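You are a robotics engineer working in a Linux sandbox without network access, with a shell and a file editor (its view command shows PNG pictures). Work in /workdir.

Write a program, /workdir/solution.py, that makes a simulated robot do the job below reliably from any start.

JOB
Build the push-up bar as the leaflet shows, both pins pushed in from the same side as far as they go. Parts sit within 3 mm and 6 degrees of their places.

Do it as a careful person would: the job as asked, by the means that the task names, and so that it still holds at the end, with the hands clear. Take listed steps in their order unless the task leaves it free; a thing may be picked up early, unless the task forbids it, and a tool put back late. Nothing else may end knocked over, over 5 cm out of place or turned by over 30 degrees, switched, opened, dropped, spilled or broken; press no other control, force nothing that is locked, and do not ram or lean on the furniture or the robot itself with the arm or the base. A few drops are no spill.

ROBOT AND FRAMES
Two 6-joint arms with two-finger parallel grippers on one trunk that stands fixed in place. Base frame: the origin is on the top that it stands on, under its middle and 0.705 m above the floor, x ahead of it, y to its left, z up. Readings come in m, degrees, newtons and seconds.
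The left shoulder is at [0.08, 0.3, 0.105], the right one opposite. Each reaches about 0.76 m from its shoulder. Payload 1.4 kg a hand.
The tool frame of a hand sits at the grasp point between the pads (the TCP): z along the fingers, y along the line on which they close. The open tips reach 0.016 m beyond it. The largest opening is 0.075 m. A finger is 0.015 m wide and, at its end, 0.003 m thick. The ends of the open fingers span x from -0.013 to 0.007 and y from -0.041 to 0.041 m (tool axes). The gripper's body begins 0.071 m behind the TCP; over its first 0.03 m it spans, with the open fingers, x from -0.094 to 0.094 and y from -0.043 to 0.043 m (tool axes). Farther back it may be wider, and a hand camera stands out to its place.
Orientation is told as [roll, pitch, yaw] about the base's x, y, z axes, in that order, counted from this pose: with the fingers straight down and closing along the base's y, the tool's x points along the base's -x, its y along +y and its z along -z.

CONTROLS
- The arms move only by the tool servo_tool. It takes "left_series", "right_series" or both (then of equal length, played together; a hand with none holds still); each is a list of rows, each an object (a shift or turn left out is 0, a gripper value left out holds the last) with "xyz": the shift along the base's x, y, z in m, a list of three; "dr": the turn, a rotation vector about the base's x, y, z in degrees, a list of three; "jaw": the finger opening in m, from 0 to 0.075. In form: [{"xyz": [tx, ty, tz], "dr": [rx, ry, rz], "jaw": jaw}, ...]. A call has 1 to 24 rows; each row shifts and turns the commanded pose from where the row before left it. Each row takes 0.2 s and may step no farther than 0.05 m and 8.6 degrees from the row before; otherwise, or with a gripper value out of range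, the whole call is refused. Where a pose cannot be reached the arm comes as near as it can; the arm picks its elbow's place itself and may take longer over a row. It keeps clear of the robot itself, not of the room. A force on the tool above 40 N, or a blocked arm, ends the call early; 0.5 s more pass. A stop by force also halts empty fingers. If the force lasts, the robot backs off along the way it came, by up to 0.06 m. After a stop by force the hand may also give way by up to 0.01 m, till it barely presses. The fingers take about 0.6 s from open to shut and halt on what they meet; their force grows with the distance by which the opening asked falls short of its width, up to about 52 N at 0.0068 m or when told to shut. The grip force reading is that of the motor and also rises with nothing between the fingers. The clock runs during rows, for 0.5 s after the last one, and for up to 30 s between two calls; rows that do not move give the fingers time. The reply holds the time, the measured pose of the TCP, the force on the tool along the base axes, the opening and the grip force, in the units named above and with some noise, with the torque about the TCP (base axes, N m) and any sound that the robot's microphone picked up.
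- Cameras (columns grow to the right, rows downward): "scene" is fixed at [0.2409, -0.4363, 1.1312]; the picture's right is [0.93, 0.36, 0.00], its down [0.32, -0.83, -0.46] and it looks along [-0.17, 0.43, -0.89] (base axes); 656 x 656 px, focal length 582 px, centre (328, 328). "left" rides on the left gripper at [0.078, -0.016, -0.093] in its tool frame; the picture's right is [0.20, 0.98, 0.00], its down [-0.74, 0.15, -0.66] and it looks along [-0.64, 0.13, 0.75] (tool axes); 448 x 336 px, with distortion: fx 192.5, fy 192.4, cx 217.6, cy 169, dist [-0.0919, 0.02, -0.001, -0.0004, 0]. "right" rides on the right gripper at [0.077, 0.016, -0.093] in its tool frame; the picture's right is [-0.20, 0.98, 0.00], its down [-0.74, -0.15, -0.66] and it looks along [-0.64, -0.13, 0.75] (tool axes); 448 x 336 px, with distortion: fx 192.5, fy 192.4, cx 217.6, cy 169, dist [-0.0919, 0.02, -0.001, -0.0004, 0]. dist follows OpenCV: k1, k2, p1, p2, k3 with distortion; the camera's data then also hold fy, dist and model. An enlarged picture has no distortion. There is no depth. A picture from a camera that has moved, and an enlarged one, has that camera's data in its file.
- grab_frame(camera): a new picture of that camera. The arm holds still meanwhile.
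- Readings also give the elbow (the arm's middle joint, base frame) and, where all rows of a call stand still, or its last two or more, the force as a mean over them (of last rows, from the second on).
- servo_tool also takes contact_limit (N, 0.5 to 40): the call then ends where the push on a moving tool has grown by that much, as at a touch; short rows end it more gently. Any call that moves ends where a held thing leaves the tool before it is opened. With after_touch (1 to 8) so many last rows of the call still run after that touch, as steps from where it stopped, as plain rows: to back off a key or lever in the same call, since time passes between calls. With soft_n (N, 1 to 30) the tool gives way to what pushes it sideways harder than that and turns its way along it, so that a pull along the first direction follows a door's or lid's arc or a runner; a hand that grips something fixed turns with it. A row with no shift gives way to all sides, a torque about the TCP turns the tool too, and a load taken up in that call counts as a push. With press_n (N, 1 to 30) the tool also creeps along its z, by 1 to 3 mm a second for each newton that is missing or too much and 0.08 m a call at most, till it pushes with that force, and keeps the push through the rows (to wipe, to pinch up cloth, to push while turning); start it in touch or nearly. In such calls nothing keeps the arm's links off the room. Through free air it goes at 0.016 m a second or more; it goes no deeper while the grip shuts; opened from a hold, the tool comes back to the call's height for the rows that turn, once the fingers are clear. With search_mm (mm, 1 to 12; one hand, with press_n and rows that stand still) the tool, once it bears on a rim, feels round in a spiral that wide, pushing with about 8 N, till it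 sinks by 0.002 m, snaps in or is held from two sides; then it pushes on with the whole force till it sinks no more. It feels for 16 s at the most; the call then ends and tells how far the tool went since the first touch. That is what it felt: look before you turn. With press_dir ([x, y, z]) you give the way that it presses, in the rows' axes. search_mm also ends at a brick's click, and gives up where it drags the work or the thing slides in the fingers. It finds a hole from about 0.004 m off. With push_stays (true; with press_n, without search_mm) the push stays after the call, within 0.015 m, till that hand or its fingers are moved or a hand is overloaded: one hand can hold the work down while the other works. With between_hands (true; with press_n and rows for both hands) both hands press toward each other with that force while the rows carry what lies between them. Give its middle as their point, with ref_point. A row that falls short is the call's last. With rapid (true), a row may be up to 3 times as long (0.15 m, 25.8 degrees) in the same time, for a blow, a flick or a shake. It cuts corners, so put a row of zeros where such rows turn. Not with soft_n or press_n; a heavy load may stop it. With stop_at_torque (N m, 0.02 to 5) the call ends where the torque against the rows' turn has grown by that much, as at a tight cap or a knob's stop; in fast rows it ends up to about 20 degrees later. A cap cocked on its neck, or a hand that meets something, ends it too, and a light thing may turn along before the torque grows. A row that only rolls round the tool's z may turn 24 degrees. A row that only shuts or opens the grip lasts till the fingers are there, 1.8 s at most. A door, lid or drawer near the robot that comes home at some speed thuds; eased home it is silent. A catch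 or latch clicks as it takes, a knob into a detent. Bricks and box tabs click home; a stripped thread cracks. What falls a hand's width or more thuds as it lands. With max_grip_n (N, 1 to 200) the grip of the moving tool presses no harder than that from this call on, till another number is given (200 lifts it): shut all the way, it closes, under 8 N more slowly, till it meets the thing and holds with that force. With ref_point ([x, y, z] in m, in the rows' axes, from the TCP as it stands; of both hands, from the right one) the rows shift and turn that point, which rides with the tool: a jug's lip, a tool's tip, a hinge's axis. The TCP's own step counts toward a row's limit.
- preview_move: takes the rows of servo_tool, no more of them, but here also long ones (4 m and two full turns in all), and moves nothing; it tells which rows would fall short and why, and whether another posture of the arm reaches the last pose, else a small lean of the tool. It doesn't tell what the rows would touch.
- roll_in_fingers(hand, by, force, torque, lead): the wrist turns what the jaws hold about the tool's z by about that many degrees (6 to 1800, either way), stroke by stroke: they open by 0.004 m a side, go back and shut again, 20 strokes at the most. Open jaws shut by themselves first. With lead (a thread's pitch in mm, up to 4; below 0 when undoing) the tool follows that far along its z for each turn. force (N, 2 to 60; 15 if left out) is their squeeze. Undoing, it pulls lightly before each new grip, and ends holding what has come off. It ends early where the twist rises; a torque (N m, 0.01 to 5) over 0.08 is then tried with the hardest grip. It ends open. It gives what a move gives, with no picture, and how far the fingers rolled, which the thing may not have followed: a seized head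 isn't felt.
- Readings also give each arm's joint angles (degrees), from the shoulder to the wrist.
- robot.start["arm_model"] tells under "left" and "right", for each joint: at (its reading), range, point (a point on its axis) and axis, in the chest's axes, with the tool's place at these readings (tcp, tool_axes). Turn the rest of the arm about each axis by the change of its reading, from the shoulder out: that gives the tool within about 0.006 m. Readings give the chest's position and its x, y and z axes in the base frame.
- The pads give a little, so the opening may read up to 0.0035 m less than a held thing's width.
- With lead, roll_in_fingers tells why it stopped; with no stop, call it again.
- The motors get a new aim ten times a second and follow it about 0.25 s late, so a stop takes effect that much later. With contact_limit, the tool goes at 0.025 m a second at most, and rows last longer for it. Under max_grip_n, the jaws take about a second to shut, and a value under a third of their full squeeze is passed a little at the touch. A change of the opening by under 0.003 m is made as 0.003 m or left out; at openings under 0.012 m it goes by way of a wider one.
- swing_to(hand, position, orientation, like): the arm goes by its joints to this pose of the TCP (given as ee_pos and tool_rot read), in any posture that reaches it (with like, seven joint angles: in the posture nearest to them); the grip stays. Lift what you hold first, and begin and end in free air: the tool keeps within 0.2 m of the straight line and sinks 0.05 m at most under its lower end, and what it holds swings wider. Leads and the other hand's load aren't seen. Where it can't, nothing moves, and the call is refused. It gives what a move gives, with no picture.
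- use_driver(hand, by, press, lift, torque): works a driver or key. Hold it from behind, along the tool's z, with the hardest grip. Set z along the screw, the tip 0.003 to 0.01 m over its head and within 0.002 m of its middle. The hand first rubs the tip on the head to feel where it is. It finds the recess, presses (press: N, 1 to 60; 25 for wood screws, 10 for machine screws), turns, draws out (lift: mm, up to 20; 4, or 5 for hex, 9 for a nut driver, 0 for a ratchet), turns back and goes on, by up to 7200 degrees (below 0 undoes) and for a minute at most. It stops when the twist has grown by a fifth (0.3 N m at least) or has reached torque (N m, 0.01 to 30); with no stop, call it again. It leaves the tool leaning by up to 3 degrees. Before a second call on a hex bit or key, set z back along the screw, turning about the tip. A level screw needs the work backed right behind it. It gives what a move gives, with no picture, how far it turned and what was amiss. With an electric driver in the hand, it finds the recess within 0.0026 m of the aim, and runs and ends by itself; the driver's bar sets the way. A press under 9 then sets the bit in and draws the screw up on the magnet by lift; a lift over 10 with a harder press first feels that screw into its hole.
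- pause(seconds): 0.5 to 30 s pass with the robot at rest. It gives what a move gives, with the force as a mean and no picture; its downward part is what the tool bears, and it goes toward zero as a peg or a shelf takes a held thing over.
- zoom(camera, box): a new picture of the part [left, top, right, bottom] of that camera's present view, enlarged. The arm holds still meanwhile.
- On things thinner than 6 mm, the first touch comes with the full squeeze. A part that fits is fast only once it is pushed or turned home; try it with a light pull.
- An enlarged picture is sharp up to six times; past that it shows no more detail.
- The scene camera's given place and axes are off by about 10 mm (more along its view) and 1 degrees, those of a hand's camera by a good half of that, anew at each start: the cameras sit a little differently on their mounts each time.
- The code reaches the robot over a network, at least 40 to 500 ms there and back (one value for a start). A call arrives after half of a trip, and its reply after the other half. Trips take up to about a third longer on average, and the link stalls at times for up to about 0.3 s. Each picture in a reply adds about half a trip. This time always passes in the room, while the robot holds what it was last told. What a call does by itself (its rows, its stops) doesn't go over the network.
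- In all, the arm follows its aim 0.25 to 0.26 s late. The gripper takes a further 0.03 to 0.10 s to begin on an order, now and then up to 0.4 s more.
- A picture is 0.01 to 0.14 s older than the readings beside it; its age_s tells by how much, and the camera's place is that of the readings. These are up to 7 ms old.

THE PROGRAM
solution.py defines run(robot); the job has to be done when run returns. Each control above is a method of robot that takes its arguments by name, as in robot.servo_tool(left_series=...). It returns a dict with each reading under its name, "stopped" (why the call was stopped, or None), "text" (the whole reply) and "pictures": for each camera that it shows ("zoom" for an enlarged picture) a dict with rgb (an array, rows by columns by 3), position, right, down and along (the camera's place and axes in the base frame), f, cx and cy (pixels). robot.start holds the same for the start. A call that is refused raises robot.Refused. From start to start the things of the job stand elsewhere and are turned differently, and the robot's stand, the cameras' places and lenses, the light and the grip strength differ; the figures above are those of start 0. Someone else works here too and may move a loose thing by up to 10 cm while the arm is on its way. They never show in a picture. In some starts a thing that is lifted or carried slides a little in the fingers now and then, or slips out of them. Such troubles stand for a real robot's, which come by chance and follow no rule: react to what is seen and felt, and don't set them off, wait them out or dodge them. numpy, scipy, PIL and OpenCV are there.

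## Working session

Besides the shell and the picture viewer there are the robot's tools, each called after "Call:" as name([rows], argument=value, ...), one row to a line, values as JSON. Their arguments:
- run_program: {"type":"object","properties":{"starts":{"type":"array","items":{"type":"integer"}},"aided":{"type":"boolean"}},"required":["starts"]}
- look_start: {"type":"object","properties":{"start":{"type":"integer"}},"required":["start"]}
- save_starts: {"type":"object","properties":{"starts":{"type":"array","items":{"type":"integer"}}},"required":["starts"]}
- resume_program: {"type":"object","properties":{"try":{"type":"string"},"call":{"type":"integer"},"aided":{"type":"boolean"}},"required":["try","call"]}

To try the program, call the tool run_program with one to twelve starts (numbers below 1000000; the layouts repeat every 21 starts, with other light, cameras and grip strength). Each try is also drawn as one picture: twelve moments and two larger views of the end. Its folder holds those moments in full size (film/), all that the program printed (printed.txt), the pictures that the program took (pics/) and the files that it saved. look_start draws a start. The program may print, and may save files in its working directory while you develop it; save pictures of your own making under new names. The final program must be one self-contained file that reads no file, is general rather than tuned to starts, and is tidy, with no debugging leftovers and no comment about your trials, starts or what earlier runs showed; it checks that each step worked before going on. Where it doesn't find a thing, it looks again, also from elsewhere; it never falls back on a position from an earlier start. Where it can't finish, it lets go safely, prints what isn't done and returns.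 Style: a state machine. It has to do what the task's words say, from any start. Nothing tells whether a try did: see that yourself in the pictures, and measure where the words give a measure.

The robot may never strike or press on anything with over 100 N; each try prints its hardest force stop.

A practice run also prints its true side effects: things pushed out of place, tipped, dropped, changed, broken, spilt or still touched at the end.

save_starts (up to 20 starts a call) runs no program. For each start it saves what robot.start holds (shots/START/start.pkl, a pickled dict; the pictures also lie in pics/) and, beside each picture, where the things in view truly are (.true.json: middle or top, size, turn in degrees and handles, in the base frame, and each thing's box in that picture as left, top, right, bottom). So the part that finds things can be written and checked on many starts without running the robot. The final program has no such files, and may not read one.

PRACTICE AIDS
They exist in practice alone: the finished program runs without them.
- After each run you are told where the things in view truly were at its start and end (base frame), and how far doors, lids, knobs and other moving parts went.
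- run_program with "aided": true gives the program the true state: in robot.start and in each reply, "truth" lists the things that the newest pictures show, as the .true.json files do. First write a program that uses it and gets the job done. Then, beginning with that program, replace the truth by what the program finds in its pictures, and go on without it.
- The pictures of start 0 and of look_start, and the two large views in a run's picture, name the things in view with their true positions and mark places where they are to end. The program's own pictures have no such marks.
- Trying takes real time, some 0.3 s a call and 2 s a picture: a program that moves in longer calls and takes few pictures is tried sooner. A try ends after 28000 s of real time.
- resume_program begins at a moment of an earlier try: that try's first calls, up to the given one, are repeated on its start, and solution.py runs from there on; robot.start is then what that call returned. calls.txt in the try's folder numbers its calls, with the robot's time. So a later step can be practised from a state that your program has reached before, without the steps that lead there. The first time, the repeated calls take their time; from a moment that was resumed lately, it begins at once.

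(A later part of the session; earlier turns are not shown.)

```bash
cd /workdir; cat src/job.py
```

```text
# ------------------------------------------------------------ state machine

class State(enum.Enum):
    WAKE = enum.auto()          # lift the hands and check how the cameras sit
    SURVEY = enum.auto()        # find everything, and note which seats are filled
    CHOOSE = enum.auto()        # take the leaflet's next step and plan a grasp
    FETCH = enum.auto()         # grip the part and lift it
    CARRY = enum.auto()         # bring it before its seat, or over a spot to lay it on
    ENTER = enum.auto()         # line it up and start it into the seat
    PUSH = enum.auto()          # push it home
    LAY = enum.auto()           # lay it down, to grip it anew
    RELEASE = enum.auto()       # let go
    PRESS = enum.auto()         # press a pin's head home with the fingertips
    CHECK = enum.auto()         # draw the hand back, and see that the part stays
    INSPECT = enum.auto()       # with the hands clear, check the whole work
    RECOVER = enum.auto()       # back out after a setback
    GIVE_UP = enum.auto()       # put down what is held and tell what is not done
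    DONE = enum.auto()


MOST_SETBACKS, MOST_DETOURS = 20, 12
WORK_AREA = corners(np.linspace(0.12, 0.55, 8), np.linspace(-0.22, 0.38, 10), (0.01, 0.1))
SEARCH_AREAS = corners((0.1, 0.28, 0.46), (-0.24, -0.06, 0.12, 0.3), [0.0])
PARKING = {"left": [[-bearing, -15, 90, 70, 90, 0] for bearing in (50, 70)],
           "right": [[-bearing, *rest, 90, 0] for bearing in (60, 45, 85)
                     for rest in ([0, 90, 70], [30, 65, 55])]}


def leaflet(world):
    """The seats, in the order in which the leaflet fills them."""
    upright, _, bar, pin, _ = (part.kind for part in world.parts)
    sockets = {name: Body("socket", socket_shape(), parent=Body("end", None, pose(x * EX), world.sole))
               for name, x in (("first", -SOCKET_X), ("second", SOCKET_X))}
    forks = Body("forks", parent=Body("middle", None, pose(HOLE_Z * EZ), world.sole))
    return [*(Seat(name + " upright", upright, socket, TENON, 0.01, marks=[socket])
              for name, socket in sockets.items()),
            Seat("grip bar", bar, forks, UPRIGHT_TOP - HOLE_Z + BAR_RADIUS, SOCKET_X, marks=[*sockets.values()]),
            *(Seat(name + " pin", pin, Body("hole", None, facing_y(-1, UPRIGHT_HALF, 0, HOLE_Z), socket),
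                   PIN_SHAFT, snug=0.001, marks=[socket, forks]) for name, socket in sockets.items())]


class Job:
    def __init__(self, robot):
        self.robot, self.world = robot, World(robot)
        self.arm, self.helper = self.world.arms["left"], self.world.arms["right"]
        self.seats = leaflet(self.world)
        self.pin_seats = self.seats[-2:]
        self.at_first = None        # the scene camera's picture before anything was touched
        self.keep_out = []          # room that belongs to other things
        self.lookers = [self.arm]   # the arms whose cameras are on the work
        self.part = self.grasp = self.target = None
        self.play = IN_FINGERS      # how far the held part may be from where it is believed to be
        self.way_out = None         # a tool pose to which the arm can back out in a straight line
        self.lifted = None          # the joint angles at which the held part was lifted
        self.retried = False        # whether its target has had a second try since it was chosen
        self.setbacks, self.detours = [], 0

    def run(self, state=State.WAKE):
        while state is not State.DONE:
            try:
                state = self.step(state)
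            except (Setback, self.robot.Refused, ValueError) as trouble:
                self.setbacks.append(trouble)
                weight = sum(getattr(setback, "weight", 1) for setback in self.setbacks)
                state = State.RECOVER if weight <= MOST_SETBACKS else State.GIVE_UP

    def step(self, state):
        return getattr(self, state.name.lower())()

    # ---- moving

    def holding(self):
        return self.part is not None and self.part.parent is self.arm.hold

    def mate(self, arm):
        return self.helper if arm is self.arm else self.arm

    def grips(self):
        """Whether the fingers stand as far apart as the part is wide."""
        return abs(self.arm.width - self.grasp.width) < min(0.007, 0.6 * self.grasp.width)

    def planner(self, arm, leave_out=None, mate=None):
        """A planner for an arm. The other arm's bodies may be given as they are going to stand."""
        things = [thing for thing in self.world.things() if thing is not leave_out and thing.parent is not arm.hold]
        feet = [self.arm.links[0], self.helper.links[0]]
        return Planner(arm, [self.world.stand, *feet, *things, *self.keep_out], mate or self.mate(arm).bodies)

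    def travel(self, arm, goal):
        """Takes an arm through free air to a tool pose or to joint angles."""
        q = goal if goal.ndim == 1 else arm.joints_for(goal)
        if joint_margin(q) < 1:
            raise Setback("the %s arm cannot reach there" % arm.hand)
        load = apply(inv(arm.tool.pose), self.part.cloud()) if self.holding() and arm is self.arm else ()
        arm.swing(self.planner(arm).route(q, arm.width, load))

    def parking(self, arm):
        """The outward posture in which an arm hides least of the work from the scene camera."""
        return min(np.array(PARKING[arm.hand], float),
                   key=lambda q: Solids(arm.ghost(q)).hide(self.world.eye, WORK_AREA).sum())

    def park(self, arm):
        """An arm that holds a part goes back over the place where that lay."""
        laden = arm is self.arm and self.holding() and self.lifted is not None
        goal = self.lifted if laden else self.parking(arm)
        if np.abs(goal - arm.q).max() > 5:
            self.travel(arm, goal)
        self.lookers = [self.arm]

    def bring(self, distance, speed=0.06):
        """Takes the held part in a straight line to that distance from its target."""
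        self.arm.line(self.tool_at(self.target.back(distance)), speed, free=distance > self.target.depth)

    def tool_at(self, where):
        """The tool pose that puts the held part at a pose."""
        return where @ inv(self.part.pose) @ self.arm.tool.pose

    def held_grasp(self):
        return replace(self.grasp, pose=inv(self.part.pose) @ self.arm.tool.pose, cost=0.0)

    def hover(self, target):
        """Takes the held part through free air to just before a target."""
        twin = self.planner(self.arm).put(target, self.held_grasp())[1]
        if twin is None:
            raise Setback("the place for the %s is out of reach" % self.part.name)
        self.part.local = self.part.local @ inv(twin)
        goal, self.way_out = self.tool_at(target.back(target.depth + HOVER)), None
        self.travel(self.arm, goal)
        self.target, self.way_out = target, goal

    def open_hand(self):
        """Opens the fingers a little wider than the part, ready to draw back along them."""
        self.arm.grip(self.grasp.opening)
        self.way_out = self.arm.tool.pose @ pose(-stand_off(self.part.kind, self.grasp) * EZ)

    def let_go(self):
        self.arm.relax()
        self.open_hand()
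        self.part.place(self.part.pose)

    def fingertips_behind(self, distance):
        """The tool pose at which the shut fingertips are that far from the head of a pin that is home."""
        frame, axes = self.target.body.pose, self.arm.tool.pose[:3, :3]
        tool = pose(frame[:3, 3] - 0.013 * axes[:, 2], axes)
        tips = apply(inv(frame) @ tool, np.linspace(*finger_sections(1)[:2], 17).reshape(-1, 3))
        foremost = tips[np.hypot(*tips[:, :2].T) < PIN_RADIUS - 0.001, 2].min()
        return shifted(tool, (PIN_HEAD + distance - foremost) * frame[:3, 2])

    def back_out(self):
        goal, self.way_out = self.way_out, None
        if goal is not None:
            self.arm.line(goal, free=False)

    # ---- looking

    def expect(self, points, loose):
        """Looks at the work; whatever is loose has to be about where it is believed to be."""
        missing = self.world.look(self.lookers, points, loose)
        if any(body in loose or body is self.arm.tool for body in missing):
            raise Setback("not seen as expected: " + ", ".join(body.name for body in missing))

    def expect_part(self, seated=False):
        part = self.part
        loose = {part: self.world.play(part)} | (self.marks() if seated else {})
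        self.expect(np.vstack([part.cloud(), around(part.pose[:3, 3], 0.04)]), loose)

    def straighten(self, seat):
        """Takes a seat to be as it is when nothing strains it."""
        for mark in seat.marks:
            mark.local = np.eye(4)

    def marks(self):
        """The target's marks, set straight, with the leeway that they and the sole have."""
        self.straighten(self.target)
        return {mark: WOBBLY for mark in self.target.marks} | {self.world.sole: FLAT for _ in self.target.marks}

    def sight(self):
        """Looks at the held part and at its target. Returns how the part stands to that."""
        part, target = self.part, self.target
        if not self.grips():
            raise Setback("the %s has slipped from the fingers" % part.name)
        mouth = apply(target.back(target.depth), np.vstack(part.shape.hulls))
        ends = apply(target.body.pose, corners((-target.span, target.span), [0], [0]))
        points = np.vstack([part.cloud(), mouth, *(around(end, 0.03) for end in ends)])
        self.expect(points, {self.arm.hold: self.play} | self.marks())
        if self.play is SLID:
            self.play = IN_FINGERS
        return target.offset(part)

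    def take_bearings(self, arm, point, cost, tries=3):
        """Tries viewpoints for a point until the arm's camera has shown how its hand truly stands."""
        for view in itertools.islice(self.planner(arm).viewpoints(point, cost), tries):
            self.travel(arm, view)
            if not self.world.look([arm], around(point, 0.12), {}) and arm.drift.q is not None:
                return True
        return False

    def side_view(self, seat, bodies):
        """The point before a seat's mouth, and what it costs a camera to see that from the side."""
        frame, solids = seat.body.pose, Solids(bodies)
        points = apply(frame, np.outer(np.linspace(0.002, 0.05, 5), EZ))

        def cost(camera, _):
            sight = camera.pose[:3, 3] - frame[:3, 3]
            return (3 * abs(unit(sight) @ frame[:3, 2] - 0.5) + 4 * abs(unit(sight)[2] - 0.3)
                    + 4 * np.linalg.norm(sight) + 5 * solids.hide(camera, points).mean())

        return points[2], cost

    def watch(self):
        """Sets the helper's camera where it sees the mouth of the target from the side."""
        helper = self.helper
        bodies = [body for body in self.world.blockers() if body not in (*helper.bodies, self.part)]
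        if self.take_bearings(helper, *self.side_view(self.target, bodies)):
            self.lookers = [self.arm, helper]
        else:
            self.park(helper)
        return helper in self.lookers

    def stages(self):
        """Yields places in free air beside the sole where the helper could see the held pin from the side."""
        arm, seat, sole, grasp = self.arm, self.target, self.world.sole.pose, self.held_grasp()
        start = seat.back(seat.depth)
        for shift, swing, tilt in itertools.product((0.21, 0.13, 0.3, -0.13), (0, 25, -25), (0, 15, -15)):
            where = pose(start[:3, 3] + shift * sole[:3, 0] + 0.02 * EZ, turn(EZ, swing) @ start[:3, :3])
            stage = Seat("stage", seat.kind, Body("stage", None, where @ spin(EX, tilt)))
            twin = self.planner(arm).put(stage, grasp)[1]
            if twin is not None:
                ghost = arm.ghost(arm.joints_for(stage.back(HOVER) @ twin @ grasp.pose, 1))
                views = self.planner(self.helper, self.part, ghost).viewpoints(*self.side_view(stage, ghost))
                if next(views, None) is not None:
                    yield stage

    def show_pin(self):
        """A pin's tilt in the fingers shows only from the side. Where the helper has no such view
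        of the pin's seat, it is shown the pin elsewhere."""
        for stage in itertools.islice(self.stages(), 3):
            self.hover(stage)
            if self.watch():
                self.sight()
                self.play = STEADY
                break
        self.park(self.helper)

    def searches(self, thing, overview):
        """Pictures in which to seek a thing, each with the centre and radius of its area and its
        arm: first the scene camera's, where that shows something new, then those of the hands."""
        world, last = self.world, thing.pose[:3, 3] * [1, 1, 0]
        leads = fresh_places(overview, self.at_first, thing, world.covers(thing)) if thing in world.parts else []
        for centre in leads:
            yield world.zoom(around(centre, 0.13) * [1, 1, 0.3]), centre, 0.07, None
        if thing in world.parts:
            yield world.zoom(around(last, 0.16) * [1, 1, 0.3]), last, 0.14, None
        else:
            yield overview, WORK_AREA.mean(0), 0.42, None
        machine = Solids(world.blockers())
        hidden = [centre for centre in SEARCH_AREAS
                  if not overview.shows(around(centre, 0.04) * [1, 1, 0] + 0.03 * EZ, machine).all()]
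        for centre in [*leads[:1], last, *sorted(hidden, key=lambda centre: np.linalg.norm(centre - last))][:6]:
            arm = world.arms["left" if centre[1] > 0 else "right"]
            self.park(self.mate(arm))
            self.take_bearings(arm, centre, lambda camera, _: gap(camera.pose, pose(centre + 0.35 * EZ))[0], 1)
            yield world.zoom(around(centre, 0.3) * [1, 1, 0], arm), centre, 0.15, arm

    def seek(self, thing, overview):
        """Finds a thing that is not where it was. Returns a close picture of it."""
        world = self.world
        hints = [seat.back(0) for seat in self.seats if seat.kind is thing.kind]
        hints += [world.tray.pose @ holder for holder in thing.kind.holders]
        hints += [thing.pose] if thing in world.known else []
        world.known.discard(thing)
        for picture, centre, radius, arm in self.searches(thing, overview):
            closer = world.find(thing, picture, centre, radius, arm, hints)
            if arm:
                self.park(arm)
            if closer and (arm is None or world.confirm(thing)):
                return closer
            world.known.discard(thing)
        raise Setback("the %s is nowhere to be seen" % thing.name, 11)

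    def take_stock(self):
        """With the hands out of the way, makes sure of every thing's place and of the seats."""
        world = self.world
        self.park(self.helper)
        self.park(self.arm)
        overview = world.overview()
        self.at_first = self.at_first or overview
        for seat in self.seats:
            self.straighten(seat)
        moved = [thing for thing in (world.sole, world.tray) if not world.confirm(thing)]
        closer = [self.seek(thing, overview) for thing in moved]
        if moved:
            world.level([overview, *closer], {} if self.keep_out else {world.eye: spread((6, 6, 10), 0.6)})
        if not self.keep_out:
            self.map_table()
        loose = [part for part in world.parts if part.parent is not self.arm.hold]
        for part in [part for part in loose if not world.confirm(part)]:
            self.seek(part, overview)
        for seat in self.seats:
            seat.part = next((part for part in loose if part.kind is seat.kind and seat.is_filled_by(part)), None)
            if seat.part:
                seat.take(seat.part)

    def map_table(self):
        """Turns the sole's x toward the tray, and leaves the room beyond the tray and
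        behind the pole to other things."""
        sole, tray = self.world.sole, self.world.tray
        if sole.pose[:3, 0] @ (tray.pose - sole.pose)[:3, 3] < 0:
            sole.local = sole.local @ spin(EZ, 180)
        beyond = Shape().solid(corners((0.17, 0.6), (0.0, 0.6), (0, 0.22)))
        beyond.solid(corners((0.03, 0.6), (0.2, 0.6), (0, 0.2)))
        behind = Shape().solid(corners((-0.6, -0.05), (-0.25, 0.2), (0, 0.3)))
        self.keep_out = [Body("other things", beyond, tray.pose), Body("leaflet", behind)]

    # ---- planning

    def planners(self, part):
        """A planner for each arm with the other one parked; first the arm that holds the part or is nearer."""
        arms = [self.arm, self.helper]
        if not self.holding():
            arms.sort(key=lambda arm: np.linalg.norm(arm_foot(arm.hand) - part.pose[:3, 3]))
        return [self.planner(arm, part, other.ghost(self.parking(other))) for arm, other in (arms, arms[::-1])]

    def places(self, kind, room):
        """Free places to lay a part on, the tray first, each as a list of spots at various turns.
        They lie between things that stand on the table, so there is table under them."""
        world = self.world
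        standing = [world.sole.cloud(), world.tray.cloud(), np.array([arm_foot(hand) for hand in SIDE])]
        table = ConvexHull(np.vstack(standing)[:, :2]).equations
        grid = corners(np.arange(0.12, 0.6, 0.06), np.arange(-0.3, 0.4, 0.06), [0.0])
        grid = grid[(grid[:, :2] @ table[:, :2].T + table[:, 2]).max(1) < -0.02]
        grid = sorted(grid, key=lambda point: np.linalg.norm(point - world.sole.pose[:3, 3]))
        hull = np.vstack(kind.shape.hulls)
        cloud = np.vstack([hull, (hull + hull.mean(0)) / 2])
        for point in [*apply(world.tray.pose, [(-0.03, -0.04, 0), (0.04, -0.04, 0)]), *grid]:
            body, spots = Body("spot", None, pose([*point[:2], world.ground(point[None])[0]])), []
            for resting, yaw in itertools.product(kind.restings[:kind.layings], range(0, 360, 30)):
                lying = spin(EZ, yaw) @ resting
                lying = shifted(lying, -apply(lying, hull).mean(0) * [1, 1, 0])
                points = apply(body.pose @ lying, cloud)
                if room.distance(points + 0.002 * EZ).min() > 0 and np.ptp(world.ground(points)) == 0:
                    spots.append(Seat("spot", kind, body, lying=lying))
            yield spots

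    def plan(self, part, seat):
        """How to bring a part to a seat or, with no seat given, to lay it down."""
        takes, gives, plans = [], [], []
        for planner in self.planners(part):
            if not self.holding():
                takes += planner.takes(part)
            elif planner.arm is self.arm:
                takes += [Plan(1.0, planner, self.held_grasp(), np.eye(4))]
            plans = best_first([*plans, seat and plan_to(seat, takes)])
            if not (plans and plans[0].rating > FAIR) and self.detours < MOST_DETOURS:
                gives = seat and gives + planner.gives(seat)
                plans = best_first([*plans, plan_detour(self.places(part.kind, planner.room), takes, gives)])
            if plans and plans[0].rating > FAIR - DETOUR:
                break
        if not plans:
            raise Setback("no way to bring the %s to its place" % part.name, 7)
        return plans[0]

    def choose_side(self, pin):
        """Both pins go in from one side, the one where the hands have more room."""
        def face(side):
            for seat in self.pin_seats:
                seat.body.local = facing_y(side, UPRIGHT_HALF, 0, HOLE_Z)

        def ease(side):
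            face(side)
            return min(max((plan.rating for planner in self.planners(pin) for plan in planner.gives(seat)),
                           default=-9.0) for seat in self.pin_seats)

        face(-1 if ease(-1) > 0.1 else max((-1, 1), key=ease))

    # ---- states

    def wake(self):
        for arm in (self.arm, self.helper):
            arm.swing([arm.q + [0, -4, -6, -2, 0, 0], arm.q + [0, -14, -8, -4, 0, 0]])
            pictures = [self.world.zoom(arm.fingertips(), arm)]
            self.park(arm)
            pictures.append(self.world.zoom(arm.fingertips(), arm))
            self.world.aim_hand_camera(arm, pictures)
        self.world.aim_scene_camera()
        return State.SURVEY

    def survey(self):
        self.take_stock()
        return State.CHOOSE

    def choose(self):
        seat = next((seat for seat in self.seats if seat.part is None), None)
        if seat is None:
            return State.INSPECT
        if not self.holding():
            spare = [part for part in self.world.parts
                     if part.kind is seat.kind and all(part is not other.part for other in self.seats)]
            self.part = min(spare, key=lambda part: gap(part.pose, seat.back(0))[0])
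        if seat is self.pin_seats[0] and not self.pin_seats[1].part and not seat.is_entered_by(self.part):
            self.choose_side(self.part)
        plan = self.plan(self.part, seat if self.part.kind is seat.kind else None)
        if plan.planner.arm is not self.arm:
            self.arm, self.helper = self.helper, self.arm
            self.park(self.helper)
        self.part.local = self.part.local @ plan.twin
        self.grasp, self.target, self.retried = plan.grasp, plan.target, False
        return State.CARRY if self.holding() else State.FETCH

    def fetch(self):
        arm, part, grasp = self.arm, self.part, self.grasp
        if abs(arm.width - grasp.opening) > 0.003:
            arm.grip(grasp.opening)
        joints = inverse(arm.hand, part.pose @ grasp.pose)
        if arm.drift.q is None and not self.take_bearings(
                arm, part.pose[:3, 3], lambda _, q: np.linalg.norm(q - joints) / 100):
            raise Setback("the %s hand's camera shows nothing that is known" % arm.hand)
        start = stand_off(part.kind, grasp)
        self.travel(arm, part.pose @ grasp.pose @ pose(-start * EZ))
        self.way_out = arm.tool.pose
        for back in (start - 0.012, 0.015, 0.0):
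            self.expect_part()
            arm.line(part.pose @ grasp.pose @ pose(-back * EZ))
        arm.grip(0.0)
        if not self.grips():
            raise Setback("the fingers did not close on the %s" % part.name)
        entered = self.target.is_entered_by(part)
        arm.hold.local, part.parent, part.local = np.eye(4), arm.hold, inv(grasp.pose)
        self.play = IN_FINGERS
        if entered:
            part.place(nearest_twin(part.kind, part.pose, self.target.back(0)), arm.hold)
            self.way_out = self.tool_at(self.target.back(self.target.depth + HOVER))
            self.lifted = arm.joints_for(self.way_out)
            return State.PUSH
        self.way_out = shifted(arm.tool.pose, LIFT * EZ)
        self.lifted = arm.joints_for(shifted(self.way_out, 0.02 * EZ))
        self.back_out()
        return State.CARRY

    def carry(self):
        target = self.target
        self.hover(target)
        watched = (target in self.pin_seats or self.retried) and self.watch()
        if target in self.pin_seats and not watched:
            self.show_pin()
            self.hover(target)
        self.sight()
        return State.ENTER if target in self.seats else State.LAY

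    def enter(self):
        seat, misses = self.target, 0
        for attempt in range(8):
            self.bring(seat.depth + 0.005, 0.04)
            if self.sight()[1] < 0.0012 + 0.0001 * attempt:
                self.bring(seat.depth - 0.008, 0.04)
                self.sight()
                if seat.is_entered_by(self.part):
                    return State.PUSH
                misses += 1
            self.bring(seat.depth + 0.023)
            if misses == 3:
                break
        raise Setback("the %s does not go in" % seat.name)

    def push(self):
        """In short stages, and at the end a little past home, so that the part truly bears.
        A part that sticks near home is let go, to settle, be pressed or be gripped anew."""
        seat, past = self.target, 0.002
        short, enough = seat.offset(self.part)[0], 0.005 if seat in self.pin_seats else seat.snug
        while past < 0.007 and seat.is_entered_by(self.part):
            aim = short - 0.014 if short > 0.018 else -past
            self.straighten(seat)
            self.bring(aim, 0.04)
            before, short = short, self.sight()[0]
            if aim < 0 and short < enough:
                return State.RELEASE
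            if aim < 0 or before - short < 0.004:
                past += 0.0015
        if seat.is_entered_by(self.part) and short < seat.depth / 3:
            return State.RELEASE
        raise Setback("the %s does not go home" % seat.name)

    def lay(self):
        self.bring(0.008)
        self.sight()
        self.bring(-0.001, 0.03)
        self.detours += 1
        return State.RELEASE

    def release(self):
        self.let_go()
        return State.PRESS if self.target in self.pin_seats else State.CHECK

    def press(self):
        """A pin springs back a little as it is let go. Pressed and eased off slowly, it stays."""
        arm, pin, seat = self.arm, self.part, self.target
        pin.place(pin.pose, seat.body)
        arm.line(self.fingertips_behind(seat.offset(pin)[0] + 0.014), free=False)
        arm.grip(0.0)
        self.way_out = arm.tool.pose
        self.expect_part(seated=True)
        for past in (0.003, 0.005):
            for distance in (-past, 0.012):
                arm.line(self.fingertips_behind(distance), 0.02, free=False)
            seat.take(pin)
            self.expect_part(seated=True)
            if seat.offset(pin)[0] < seat.snug:
                break
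        self.open_hand()
        return State.CHECK

    def check(self):
        part, target = self.part, self.target
        self.back_out()
        target.take(part)
        self.expect_part(seated=True)
        if target in self.seats:
            if not target.is_filled_by(part):
                raise Setback("the %s is not home" % target.name)
            target.part = part
            target.take(part)
        self.park(self.helper)
        return State.CHOOSE

    def inspect(self):
        self.take_stock()
        if any(seat.part is None for seat in self.seats):
            raise Setback("a part has come loose")
        print("The push-up bar is built, with both pins pushed home from the same side.")
        return State.DONE

    def recover(self):
        """A part that is still held gets a second try before everything is looked over again."""
        arm, self.play = self.arm, SLID
        for each in (self.arm, self.helper):
            each.drift.unsettle()
            each.rebase()
        if self.holding() and not self.grips():
            self.part.place(self.part.pose)
            self.world.known.discard(self.part)
        if arm.shut and not self.holding():
            arm.grip(self.grasp.opening)
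        self.back_out()
        if self.holding() and not self.retried:
            self.retried = True
            return State.CARRY
        if self.grasp:
            arm.failures.append(self.tool_at(self.target.back(0)) if self.holding()
                                else self.part.pose @ self.grasp.pose)
        return State.SURVEY

    def give_up(self):
        for step in (self.recover, self.set_down, lambda: self.park(self.helper), lambda: self.park(self.arm)):
            with contextlib.suppress(Setback, self.robot.Refused, ValueError):
                step()
        undone = ", ".join(seat.name for seat in self.seats if seat.part is None)
        print("Not done: %s (%s)." % (undone or "the last check", self.setbacks[-1]))
        return State.DONE

    def set_down(self):
        """Lays a held part on a free spot or, failing that, on whatever lies under it."""
        if self.holding():
            with contextlib.suppress(Setback):
                self.hover(self.plan(self.part, None).target)
            cloud = self.part.cloud()
            drop = (cloud[:, 2] - self.world.ground(cloud)).min()
            self.arm.line(shifted(self.arm.tool.pose, -drop * EZ), free=False)
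            self.let_go()
            self.back_out()


def run(robot):
    Job(robot).run()
```

```bash
cd /workdir; cat tmp/sum.py; cat runs/023_start13/dev.txt | sed -n '/pin -> first pin/,$p' | cut -c1-220 | head -90
```

```text
"""short account of runs"""
import sys,glob,re
for pat in sys.argv[1:]:
  for d in sorted(glob.glob('/workdir/runs/%s*'%pat)):
    try: L=open(d+'/dev.txt').read().split('\n')
    except FileNotFoundError: continue
    out=d.split('/')[-1]+':'; st=''
    for l in L:
        m=re.match(r'([A-Z_]+) #(\d+)',l)
        if m:
            st=m[1]
            if st in('ENTER','PUSH','LAY','SURVEY','PRESS','INSPECT'): out+=' '+(st[0] if st!='PRESS' else 'Pr')
        elif m:=re.match(r'\s+plan (\w)\w+ (\w+).*-> (.*) z in',l): out+='\n  %s %s>%s'%(m[1],m[2][:3],m[3][:3])
        elif m:=re.match(r'\s+short (\S+) aside (\S+)',l):
            if st=='ENTER': out+=' %.0f/%s'%(float(m[1]),m[2])
            elif st=='PUSH': out+=' '+m[1]
        elif m:=re.match(r'\s+seated (\S+)',l): out+=' ='+m[1]
        elif 'SETBACK' in l: out+=' !!'+l.strip()[8:90].replace('Setback ','')
        elif 'MISSING' in l: out+=' (miss%s %s)'%(l.split()[0],l.split('MISSING')[1].split()[0])
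        elif 'find#' in l and 't=' not in l and int(re.search(r'#(\d+)',l)[1])>14: out+=' {%s}'%re.sub(r'\(.*?\) ','',l.strip(),count=1)[4:70]
        elif 'confirm' in l and 'False' in l: out+=' {%s}'%l.strip()[7:].split('(')[0]
        elif 'built' in l: out+=' BUILT'
        elif 'Not done' in l: out+=l
    print(out)
  plan left pin -> first pin z in part (1.0 0.0 0.1) 1s
FETCH #153 t=263
   #155 [l s62/38 t96/203 p65/101] dpin(-0.2 -0.8 -1.0 -1.2 -0.1 0.1) 2s
   #157 [l s63/38 t96/215 p68/98] dpin(-0.0 0.1 0.4 -2.3 -0.1 0.2) 1s
   #159 [l s69/38 t92/189 p73/97] 1s
CARRY #162 t=283
   #170 [r s97/75 t83/84 u89/84 g77/75 p59/34] [s s86/39 t82/93 u82/103 g90/46 p16/39] dR(-11.0 -4.7 -0.5 2.1 0.2 -5.0) 1s
   #173 [l s99/81 t55/49 u86/53 p72/74] [r s90/57 t92/157 u93/203 g79/71 p98/90] [s s89/56 t86/134 u83/188 g87/83 p78/62] dL(0.2 1.6 2.0 0.2 0.1 -0.2) dhold(-1.2 -0.1 2.6 -0.2 0.1 -1.0) 4s
      short 28.2 aside 3.6 turned 0.8 (-1.5 -3.3) w16.6
   #178 [l s100/46 p91/65] [s s89/166 u84/237 g93/105 p74/43] dL(-1.6 1.8 -1.4 -0.0 -0.3 -0.2) 2s
      short 82.3 aside 3.2 turned 0.1 (2.0 2.5) w16.6
ENTER #178 t=329
   #181 [l s97/38 u75/81 g85/40 p88/65] [s s91/160 u83/218 g89/112 p77/39] dL(0.2 0.7 1.8 -1.0 -0.3 -0.0) dfork(-0.1 0.1 0.1 -1.0 -0.0 0.3) 3s
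      short 61.9 aside 7.7 turned 0.4 (-1.2 -7.6) w16.6
   #185 [l s82/47 u75/78 g80/41 p87/69] [s s92/161 u84/222 g92/114 p73/42] dfork(-0.0 0.1 0.0 -1.1 -0.1 0.3) 4s
      short 62.1 aside 2.3 turned 0.4 (-1.3 -1.9) w16.6
   #189 [l s100/38 u79/85 g78/42 p91/67] [s s91/170 u85/225 g92/108 p69/41] 5s
      short 60.3 aside 2.2 turned 0.1 (-0.3 -2.2) w16.6
   #193 [l s98/46 u78/82 g98/41 p91/67] [s s92/172 u84/226 g91/112 p70/42] 3s
      short 60.9 aside 0.6 turned 0.1 (-0.4 -0.5) w16.6
   #196 [l s98/40 u79/116 g85/87 p93/64] [s s91/153 u80/221 g83/116 p73/39] dsock(-0.4 0.4 0.5 -1.1 0.0 -0.1) dfork(0.3 1.0 -0.0 0.9 0.3 -0.0) 4s
      short 55.2 aside 2.0 turned 0.5 (0.7 -1.9) w16.6
   #200 [l s100/38 u76/91 g96/43 p88/65] [s s92/158 u83/229 g89/109 p75/40] 3s
      short 58.9 aside 1.7 turned 0.9 (0.1 1.6) w16.6
   #204 [l s100/39 u74/81 g80/41 p91/70] [s s91/171 u83/227 g88/113 p72/41] 4s
      short 61.0 aside 1.3 turned 0.3 (0.6 -1.1) w16.6
   #207 [l s99/40 u79/116 g84/84 p91/67] [s s90/153 u79/221 g80/116 p71/38] dsock(-0.4 0.4 0.7 -1.4 0.0 -0.1) dfork(0.4 1.3 0.1 1.2 0.3 -0.2) 4s
      short 55.1 aside 2.2 turned 0.9 (0.7 -2.1) w16.6
   #211 [l s100/39 u78/94 g84/46 p93/66] [s s93/157 u84/231 g86/107 p77/39] 3s
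      short 59.2 aside 2.0 turned 1.3 (-0.3 2.0) w16.6
   #215 [l s97/48 u71/76 g80/40 p89/72] [s s92/171 u85/224 g90/110 p67/42] 4s
      short 61.9 aside 0.6 turned 0.3 (-0.6 0.2) w16.6
   #218 [l s100/35 u95/109 g87/106 p92/58] [s s92/149 u80/226 g87/115 p78/26] dfork(0.2 -0.3 0.1 -1.0 -0.2 0.2) 2s
      short 47.6 aside 1.2 turned 0.2 (0.2 1.2) w16.6
PUSH #218 t=414
   #221 [l u88/152 g88/172 p88/41] [s s93/157 u81/216 g80/92 p93/14] 2s
      short 33.4 aside 1.3 turned 0.4 (0.5 1.2) w16.6
   #224 [l u90/182 g82/160 p88/26] [s s93/162 u79/191 g89/73] 2s
      short 19.2 aside 1.8 turned 0.2 (0.7 1.6) w16.6
   #227 [l u82/229 g87/150] [s s94/164 u78/176 g85/32] 2s
      short 4.6 aside 1.8 turned 0.4 (1.1 1.4) w16.6
   #230 [l u78/210 g88/146 p75/22] [s s91/148 u78/160 g76/26] 3s
      short -0.8 aside 1.6 turned 0.4 (0.8 1.4) w16.6
RELEASE #230 t=432
PRESS #232 t=438
   #236 [l u89/154 g86/136] [s s93/163 u81/195 g88/76 p90/29] dL(1.9 -1.6 -0.9 -0.0 -0.0 0.0) dpin(-1.0 -0.1 1.4 0.0 -0.8 -0.0) 2s
      seated 0.9
   #240 [l u91/151 g87/139] [s s95/168 u83/206 g91/81 p88/38] dpin(0.1 -1.1 0.2 -0.5 0.3 0.1) 1s
      seated 0.2
CHECK #241 t=452
   #244 [l u94/178 g82/138 p90/30] [s s96/201 u85/238 g86/78 p93/54] dL(0.7 0.5 1.4 0.2 0.1 -0.0) dpin(0.0 -1.4 0.1 -0.8 0.7 0.0) 1s
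      seated 0.1
  released 
CHOOSE #244 t=455
  plan left pin -> spot z in part (0.9 0.0 -0.5) 1s
FETCH #244 t=455
   #247 [l t85/200 p86/75] dL(0.1 -1.5 0.5 0.2 0.6 -0.0) 1s
   #249 [l t82/196 p84/73] 1s
   #251 [l t88/199 p83/70] dL(1.1 0.1 0.7 -0.0 0.1 0.1) 1s
CARRY #254 t=477
   #258 [l t92/180 p81/99] [s t94/234 p97/41] dL(0.1 2.1 0.4 0.7 -0.4 -0.1) 1s
      short 24.4 aside 1.3 turned 0.6 (-1.2 0.5) w16.6
LAY #258 t=486
   #261 [l t94/167 p48/90] [s t95/269 p71/45] dL(0.4 -1.7 0.2 -0.1 0.0 -0.0) dhold(-1.0 0.4 0.9 -0.2 1.7 0.3) 4s
      short 6.6 aside 1.2 turned 1.6 (1.2 0.0) w16.6
RELEASE #262 t=496
CHECK #264 t=498
   #267 [l t84/191 p63/95] [s t96/241 p60/47] dL(-0.4 1.2 0.2 0.2 -0.3 -0.0) dpin(0.1 2.3 2.8 -0.0 0.4 0.0) 3s
      seated 0.2
  released 
CHOOSE #267 t=501
  plan left pin -> second pin z in part (1.0 0.0 -0.0) 0s
FETCH #267 t=501
   #269 [l s56/25 t97/210 p64/105] dpin(-0.1 -0.1 -1.2 -1.3 -0.1 0.1) 1s
   #271 [l s40/37 t98/193 p64/105] 1s
   #273 [l s63/46 t98/184 p72/101] dL(1.6 -0.2 -0.2 -0.1 0.1 -0.1) 1s
CARRY #276 t=522
SETBACK dev time guard
```

```bash
cd /workdir; cat src/arm.py src/kin.py
```

```text
# -------------------------------------------------------------------- arms

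class Drift:
    """Learns how the true tool pose departs from the read one. A Kalman filter holds offsets of
    the joints, of the foot and of the tool, and a rest that fades as the posture changes."""

    def __init__(self, hand):
        self.hand, self.q, self.mean = hand, None, np.zeros(24)
        self.rest = spread(2.0, 0.45)
        sizes = [np.radians([1.3, 1.6, 1.6, 2.6, 2.6, 2.6]) ** 2, np.diag(spread(4, 0.6)),
                 np.diag(spread(3.5, 0.6)), np.diag(self.rest)]
        self.covariance = self.at_first = np.diag(np.concatenate(sizes))

    def basis(self, q):
        foot, upper, fore, wrist, tool = links(self.hand, q)
        pivot = apply(tool, -WRIST_TO_TCP)
        axes = [EZ, upper[:3, 1], fore[:3, 1], wrist[:3, 1], wrist[:3, 0], tool[:3, 2], EX, EY, EZ]
        points = [link[:3, 3] for link in (foot, upper, fore, wrist)] + [pivot] * 2 + [foot[:3, 3]] * 3
        back = tool[:3, :3].T
        turns = np.vstack([back @ np.cross(axes, tool[:3, 3] - points).T, back @ np.transpose(axes)])
        return np.hstack([turns, np.vstack([back, np.zeros((3, 3))]), np.eye(6), np.eye(6)]
                         )[:, [*range(6), 9, 10, 11, 6, 7, 8, *range(12, 24)]]

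    def state_at(self, q):
        keep = np.ones(24)
        if self.q is not None:
            keep[18:] = math.exp(-np.sum((q - self.q) ** 2) / 45 ** 2)
        covariance = self.covariance * np.outer(keep, keep)
        covariance[18:, 18:] += (1 - keep[-1] ** 2) * self.rest + spread(0.6, 0.15)
        return self.mean * keep, covariance

    def error(self, q):
        return self.basis(q) @ self.state_at(q)[0]

    def doubt(self, q):
        basis = self.basis(q)
        return basis @ self.state_at(q)[1] @ basis.T

    def unsettle(self):
        """Trusts what has been learnt less."""
        self.covariance = 0.8 * self.covariance + 0.2 * self.at_first

    def learn(self, q, error, doubt):
        """Takes in the error and its covariance as a fit has left them."""
        (mean, covariance), basis = self.state_at(q), self.basis(q)
        before = basis @ covariance @ basis.T
        gain = covariance @ basis.T @ np.linalg.inv(before)
        self.q, self.mean = q, mean + gain @ (error - basis @ mean)
        self.covariance = covariance - gain @ (before - doubt) @ gain.T


class Arm:
    """One arm with its hand and camera. Its joints stick until the command leads them by a
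    friction band, so every move adds that lead, joint by joint, in the direction of travel."""

    def __init__(self, robot, hand):
        self.robot, self.hand, self.drift = robot, hand, Drift(hand)
        self.lens = robot.start["pictures"][hand]
        self.command = read_tool(robot.start, hand)
        self.mount = inv(self.command) @ camera_pose(self.lens)
        self.tool = Body("tool", palm_shape())
        box = Shape(margin=0.005).solid(corners((-0.014, 0.014), (-0.014, 0.014), (-0.028, 0)))
        self.camera = Body(hand, box, self.mount, self.tool)
        self.hold = Body("hold", parent=self.tool)
        self.fingers = [Body("finger", finger_shape(side), parent=self.tool) for side in (-1, 1)]
        self.links = [Body("link", shape) for shape in link_shapes()]
        self.bodies = [self.tool, self.camera, *self.fingers, *self.links]
        self.lead = np.array([[-0.45, -1.6, -1.2, -1.0, -0.95, -0.8], [0.45, 1.3, 0.6, 1.0, 0.95, 0.8]])
        self.shut = self.jolted = False
        self.failures = []      # tool poses at which a step has come to nothing
        self.note(robot.start)

    def note(self, reply):
        self.reply, self.width = reply, reply[self.hand + "_grip_width"]
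        for side, finger in zip((-1, 1), self.fingers):
            finger.local = pose([0, side * self.width / 2, 0])
        self.stands_at(read_tool(reply, self.hand))

    def stands_at(self, read):
        self.read, self.q = read, inverse(self.hand, read)
        self.tool.local = nudged(read, self.drift.error(self.q))
        for body, where in zip(self.links, links(self.hand, self.q)):
            body.local = where

    def ghost(self, q):
        """The arm's bodies as they would stand at other joint angles."""
        return [Body("link", body.shape, where) for body, where in zip([*self.links, self.tool], links(self.hand, q))]

    def fingertips(self):
        return np.vstack([finger.cloud()[:24] for finger in self.fingers])

    def learn(self, doubt):
        """Keeps what a fit has found out about the tool's true pose."""
        self.drift.learn(self.q, twist_to(self.read, self.tool.local), doubt)

    def joints_for(self, goal, rounds=3):
        """The joint readings at which the tool truly is at the goal, or None."""
        q = inverse(self.hand, goal)
        for _ in range(rounds):
            if q is not None:
                q = inverse(self.hand, goal @ inv(nudged(np.eye(4), self.drift.error(q))))
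        return q

    def lag(self):
        commanded = inverse(self.hand, self.command)
        return np.zeros(6) if commanded is None else commanded - self.q

    def play(self, commands, jaw=None):
        """Sends commanded poses, one row each."""
        for first in range(0, len(commands), 24):
            poses = [self.command, *commands[first:first + 24]]
            rows = [{"xyz": (b[:3, 3] - a[:3, 3]).tolist(),
                     "dr": np.degrees(rotvec(b[:3, :3] @ a[:3, :3].T)).tolist()}
                    for a, b in zip(poses, poses[1:])]
            if jaw is not None:
                rows[0]["jaw"] = float(jaw)
            self.note(self.robot.servo_tool(**{self.hand + "_series": rows}))
            self.command = poses[-1]
            if self.reply["stopped"] or "out of reach" in self.reply["text"]:
                self.command, self.jolted = self.read.copy(), True
                raise Setback("the %s arm was stopped: %s" % (self.hand, self.reply["stopped"] or "out of reach"))

    def rebase(self):
        """After a stop the commanded pose is known only roughly; this sets it anew, if there is room."""
        goal, reply = self.read, self.reply
        with contextlib.suppress(self.robot.Refused):
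            if self.jolted:
                self.note(self.robot.swing_to(hand=self.hand, position=list(reply[self.hand + "_ee_pos"]),
                                              orientation=list(reply[self.hand + "_tool_rot"])))
                self.command, self.jolted = goal, False

    def send(self, joints):
        """Commands the given joint angles one after the other, then lets the arm come to rest."""
        commands, last = [], self.command
        for q in joints:
            goal = forward(self.hand, np.clip(q, JOINT_LOW + 0.3, JOINT_HIGH - 0.3))
            distance, angle = gap(last, goal)
            count = max(1, math.ceil(max(distance / 0.048, angle / 8.3)))
            commands += [between(last, goal, (k + 1) / count) for k in range(count)]
            last = goal
        self.play(commands + [last] * 2)

    def follow(self, path, free=True):
        """Takes the joints through the given angles. Free moves teach the friction bands."""
        start, at, lag = self.q, self.q, self.lag()
        moving = np.abs(np.array(path) - start).max(0) > [0.08, 0.1, 0.1, 0.15, 0.15, 0.25]
        way, run, joints = np.zeros(6), np.zeros(6), []
        for q in path:
            new = np.where(moving & (np.abs(q - at) > 1e-3), np.sign(q - at), way)
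            way, run = new, np.where(new == way, run, 0) + np.abs(q - at)
            held = np.clip(lag, *(self.lead.mean(0) + 0.6 * (self.lead - self.lead.mean(0))))
            wanted = np.where(way == 0, held, np.where(way > 0, self.lead[1], self.lead[0]))
            if not joints and np.abs(wanted - lag).max() > 0.6:
                joints.append(at + lag + 0.85 * (wanted - lag))
            lag, at = wanted, np.where(way != 0, q, at)
            joints.append(at + lag)
        self.send(joints)
        for i, lag in enumerate(self.lag()):
            if free and way[i]:
                side, gain = int(way[i] > 0), 0.7 if run[i] > 1.2 else 0.3
                surprise = gain * np.clip(lag - self.lead[side, i], -1, 1)
                self.lead[side, i] += surprise
                self.lead[1 - side, i] += 0.6 * surprise

    def swing(self, path):
        """Follows a path of joint angles at travelling speed, easing in and out."""
        path = np.array([self.q, *path])
        steps = np.diff(path, axis=0)
        marks = np.r_[0, np.cumsum(np.abs(steps / [4.5, 4.5, 5, 7, 7, 12]).max(1) + 1e-6)]
        count = max(2, math.ceil(marks[-1]))
        shares = np.r_[0.3, np.arange(1, count), count - 0.45, count - 0.15, count] / count
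        self.follow(np.array([np.interp(shares * marks[-1], marks, q) for q in path.T]).T, not self.jolted)
        self.rebase()

    def line(self, goal, speed=0.06, free=True):
        """Straight move of the tool to a true pose."""
        start = self.tool.pose
        distance, angle = gap(start, goal)
        count = max(1, math.ceil(max(distance / (0.2 * speed), angle / (60 * speed))))
        shares = [(k + 1) / count for k in range(count)]
        if distance > 0.008:
            shares.insert(-1, 1 - 0.3 / count)
        path = [self.joints_for(between(start, goal, share)) for share in shares]
        if any(q is None for q in path) or joint_margin(path[-1]) < 0.5:
            raise Setback("the %s arm cannot reach there" % self.hand)
        self.follow(path, free)

    def relax(self):
        """Takes the strain off the joints, so that the hand stays put when it lets go."""
        self.send([self.q + self.lead.mean(0)])

    def grip(self, opening):
        self.play([self.command], min(opening, 0.075))
        self.shut = opening == 0

# ---------------------------------------------------------------- geometry

EX, EY, EZ = np.eye(3)


def unit(v):
    v = np.asarray(v, float)
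    return v / np.linalg.norm(v)


def rot(vector):
    """Rotation matrix of a rotation vector in radians."""
    return cv2.Rodrigues(np.array(vector, float).reshape(3, 1))[0]


def turn(axis, degrees):
    return rot(axis * math.radians(degrees))


def rotvec(matrix):
    return Rotation.from_matrix(matrix).as_rotvec()


def pose(position=(0, 0, 0), rotation=None):
    out = np.eye(4)
    out[:3, 3] = position
    if rotation is not None:
        out[:3, :3] = rotation
    return out


def inv(t):
    return pose(-t[:3, :3].T @ t[:3, 3], t[:3, :3].T)


def apply(t, points):
    return np.asarray(points, float) @ t[:3, :3].T + t[:3, 3]


def shifted(t, shift):
    return pose(t[:3, 3] + shift, t[:3, :3])


def nudged(t, twist):
    """A pose moved by a shift and a turn in its own axes."""
    return t @ pose(twist[:3], rot(twist[3:]))


def twist_to(a, b):
    step = inv(a) @ b
    return np.r_[step[:3, 3], rotvec(step[:3, :3])]


def gap(a, b):
    """Distance in m and angle in degrees between two poses."""
    twist = twist_to(a, b)
    return np.linalg.norm(twist[:3]), math.degrees(np.linalg.norm(twist[3:]))


def between(a, b, share):
    return nudged(a, share * twist_to(a, b))


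def spread(mm, degrees):
    """Covariance of a pose from its standard deviations, one or three of each kind."""
    return np.diag(np.r_[np.ones(3) * mm / 1000, np.ones(3) * np.radians(degrees)] ** 2 + 1e-12)


# -------------------------------------------------------------- kinematics

TOOL_DOWN = np.diag([-1.0, 1.0, -1.0])
JOINT_LOW = np.array([-148.0, -88, 2, -88, 2, -118])
JOINT_HIGH = np.array([173.0, 118, 175, 88, 178, 118])
UPPER_ARM, FOREARM, FOREARM_RISE, WRIST_LINK = 0.264, 0.245, 0.06, 0.074
SHOULDER_OUT, SHOULDER_UP = 0.02, 0.105
WRIST_TO_TCP = np.array([0.044, 0.0, 0.1662])
SIDE = {"left": 1.0, "right": -1.0}


def arm_foot(hand):
    return np.array([0.06, 0.3 * SIDE[hand], 0.0])


def links(hand, q):
    """Poses of the foot, the upper arm, the forearm, the wrist link and the tool."""
    s = SIDE[hand]
    foot = pose(arm_foot(hand), turn(EZ, -s * q[0]))
    upper = foot @ pose([SHOULDER_OUT, 0, SHOULDER_UP], turn(EY, q[1]))
    fore = upper @ pose([0, 0, UPPER_ARM], turn(EY, q[2] - 90))
    wrist = fore @ pose([FOREARM, 0, FOREARM_RISE], turn(EY, q[3] - 90))
    roll = turn(EX, s * (q[4] - 90)) @ turn(EZ, s * q[5]) @ TOOL_DOWN
    return foot, upper, fore, wrist, wrist @ pose(roll @ WRIST_TO_TCP - WRIST_LINK * EZ, roll)


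def forward(hand, q):
    return links(hand, q)[-1]


def inverse(hand, tool):
    """Joint angles for a tool pose (elbow up), or None beyond the arm's length."""
    s = SIDE[hand]
    wrist = tool[:3, 3] - tool[:3, :3] @ WRIST_TO_TCP - arm_foot(hand)
    bearing = math.degrees(math.atan2(wrist[1], wrist[0]))
    r = turn(EZ, -bearing) @ tool[:3, :3] @ TOOL_DOWN
    pitch = math.atan2(r[0, 2], r[2, 2])
    roll = -math.asin(max(-1.0, min(1.0, r[1, 2])))
    spin = math.atan2(r[1, 0], r[1, 1])
    out = math.hypot(wrist[0], wrist[1]) + WRIST_LINK * math.sin(pitch) - SHOULDER_OUT
    up = wrist[2] + WRIST_LINK * math.cos(pitch) - SHOULDER_UP
    lower = math.hypot(FOREARM, FOREARM_RISE)
    cosine = (out * out + up * up - UPPER_ARM ** 2 - lower ** 2) / (2 * UPPER_ARM * lower)
    if abs(cosine) >= 1:
        return None
    bend = math.acos(cosine)
    q2 = math.atan2(out, up) - math.atan2(lower * math.sin(bend), UPPER_ARM + lower * cosine)
    q3 = bend + math.atan2(FOREARM_RISE, FOREARM)
    q4 = pitch - q2 - q3 + math.pi
    return np.array([-s * bearing, *np.degrees([q2, q3, q4]),
                     90 + s * math.degrees(roll), s * math.degrees(spin)])


def joint_margin(q):
    """Degrees left to the nearest joint stop, or to a stretched elbow."""
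    if q is None:
        return -90.0
    return float(min((q - JOINT_LOW).min(), (JOINT_HIGH - q).min(), (q[2] - 20) / 2))


def read_tool(reply, hand):
    rotation = Rotation.from_euler("xyz", reply[hand + "_tool_rot"], degrees=True).as_matrix()
    return pose(reply[hand + "_ee_pos"], rotation @ TOOL_DOWN)
```

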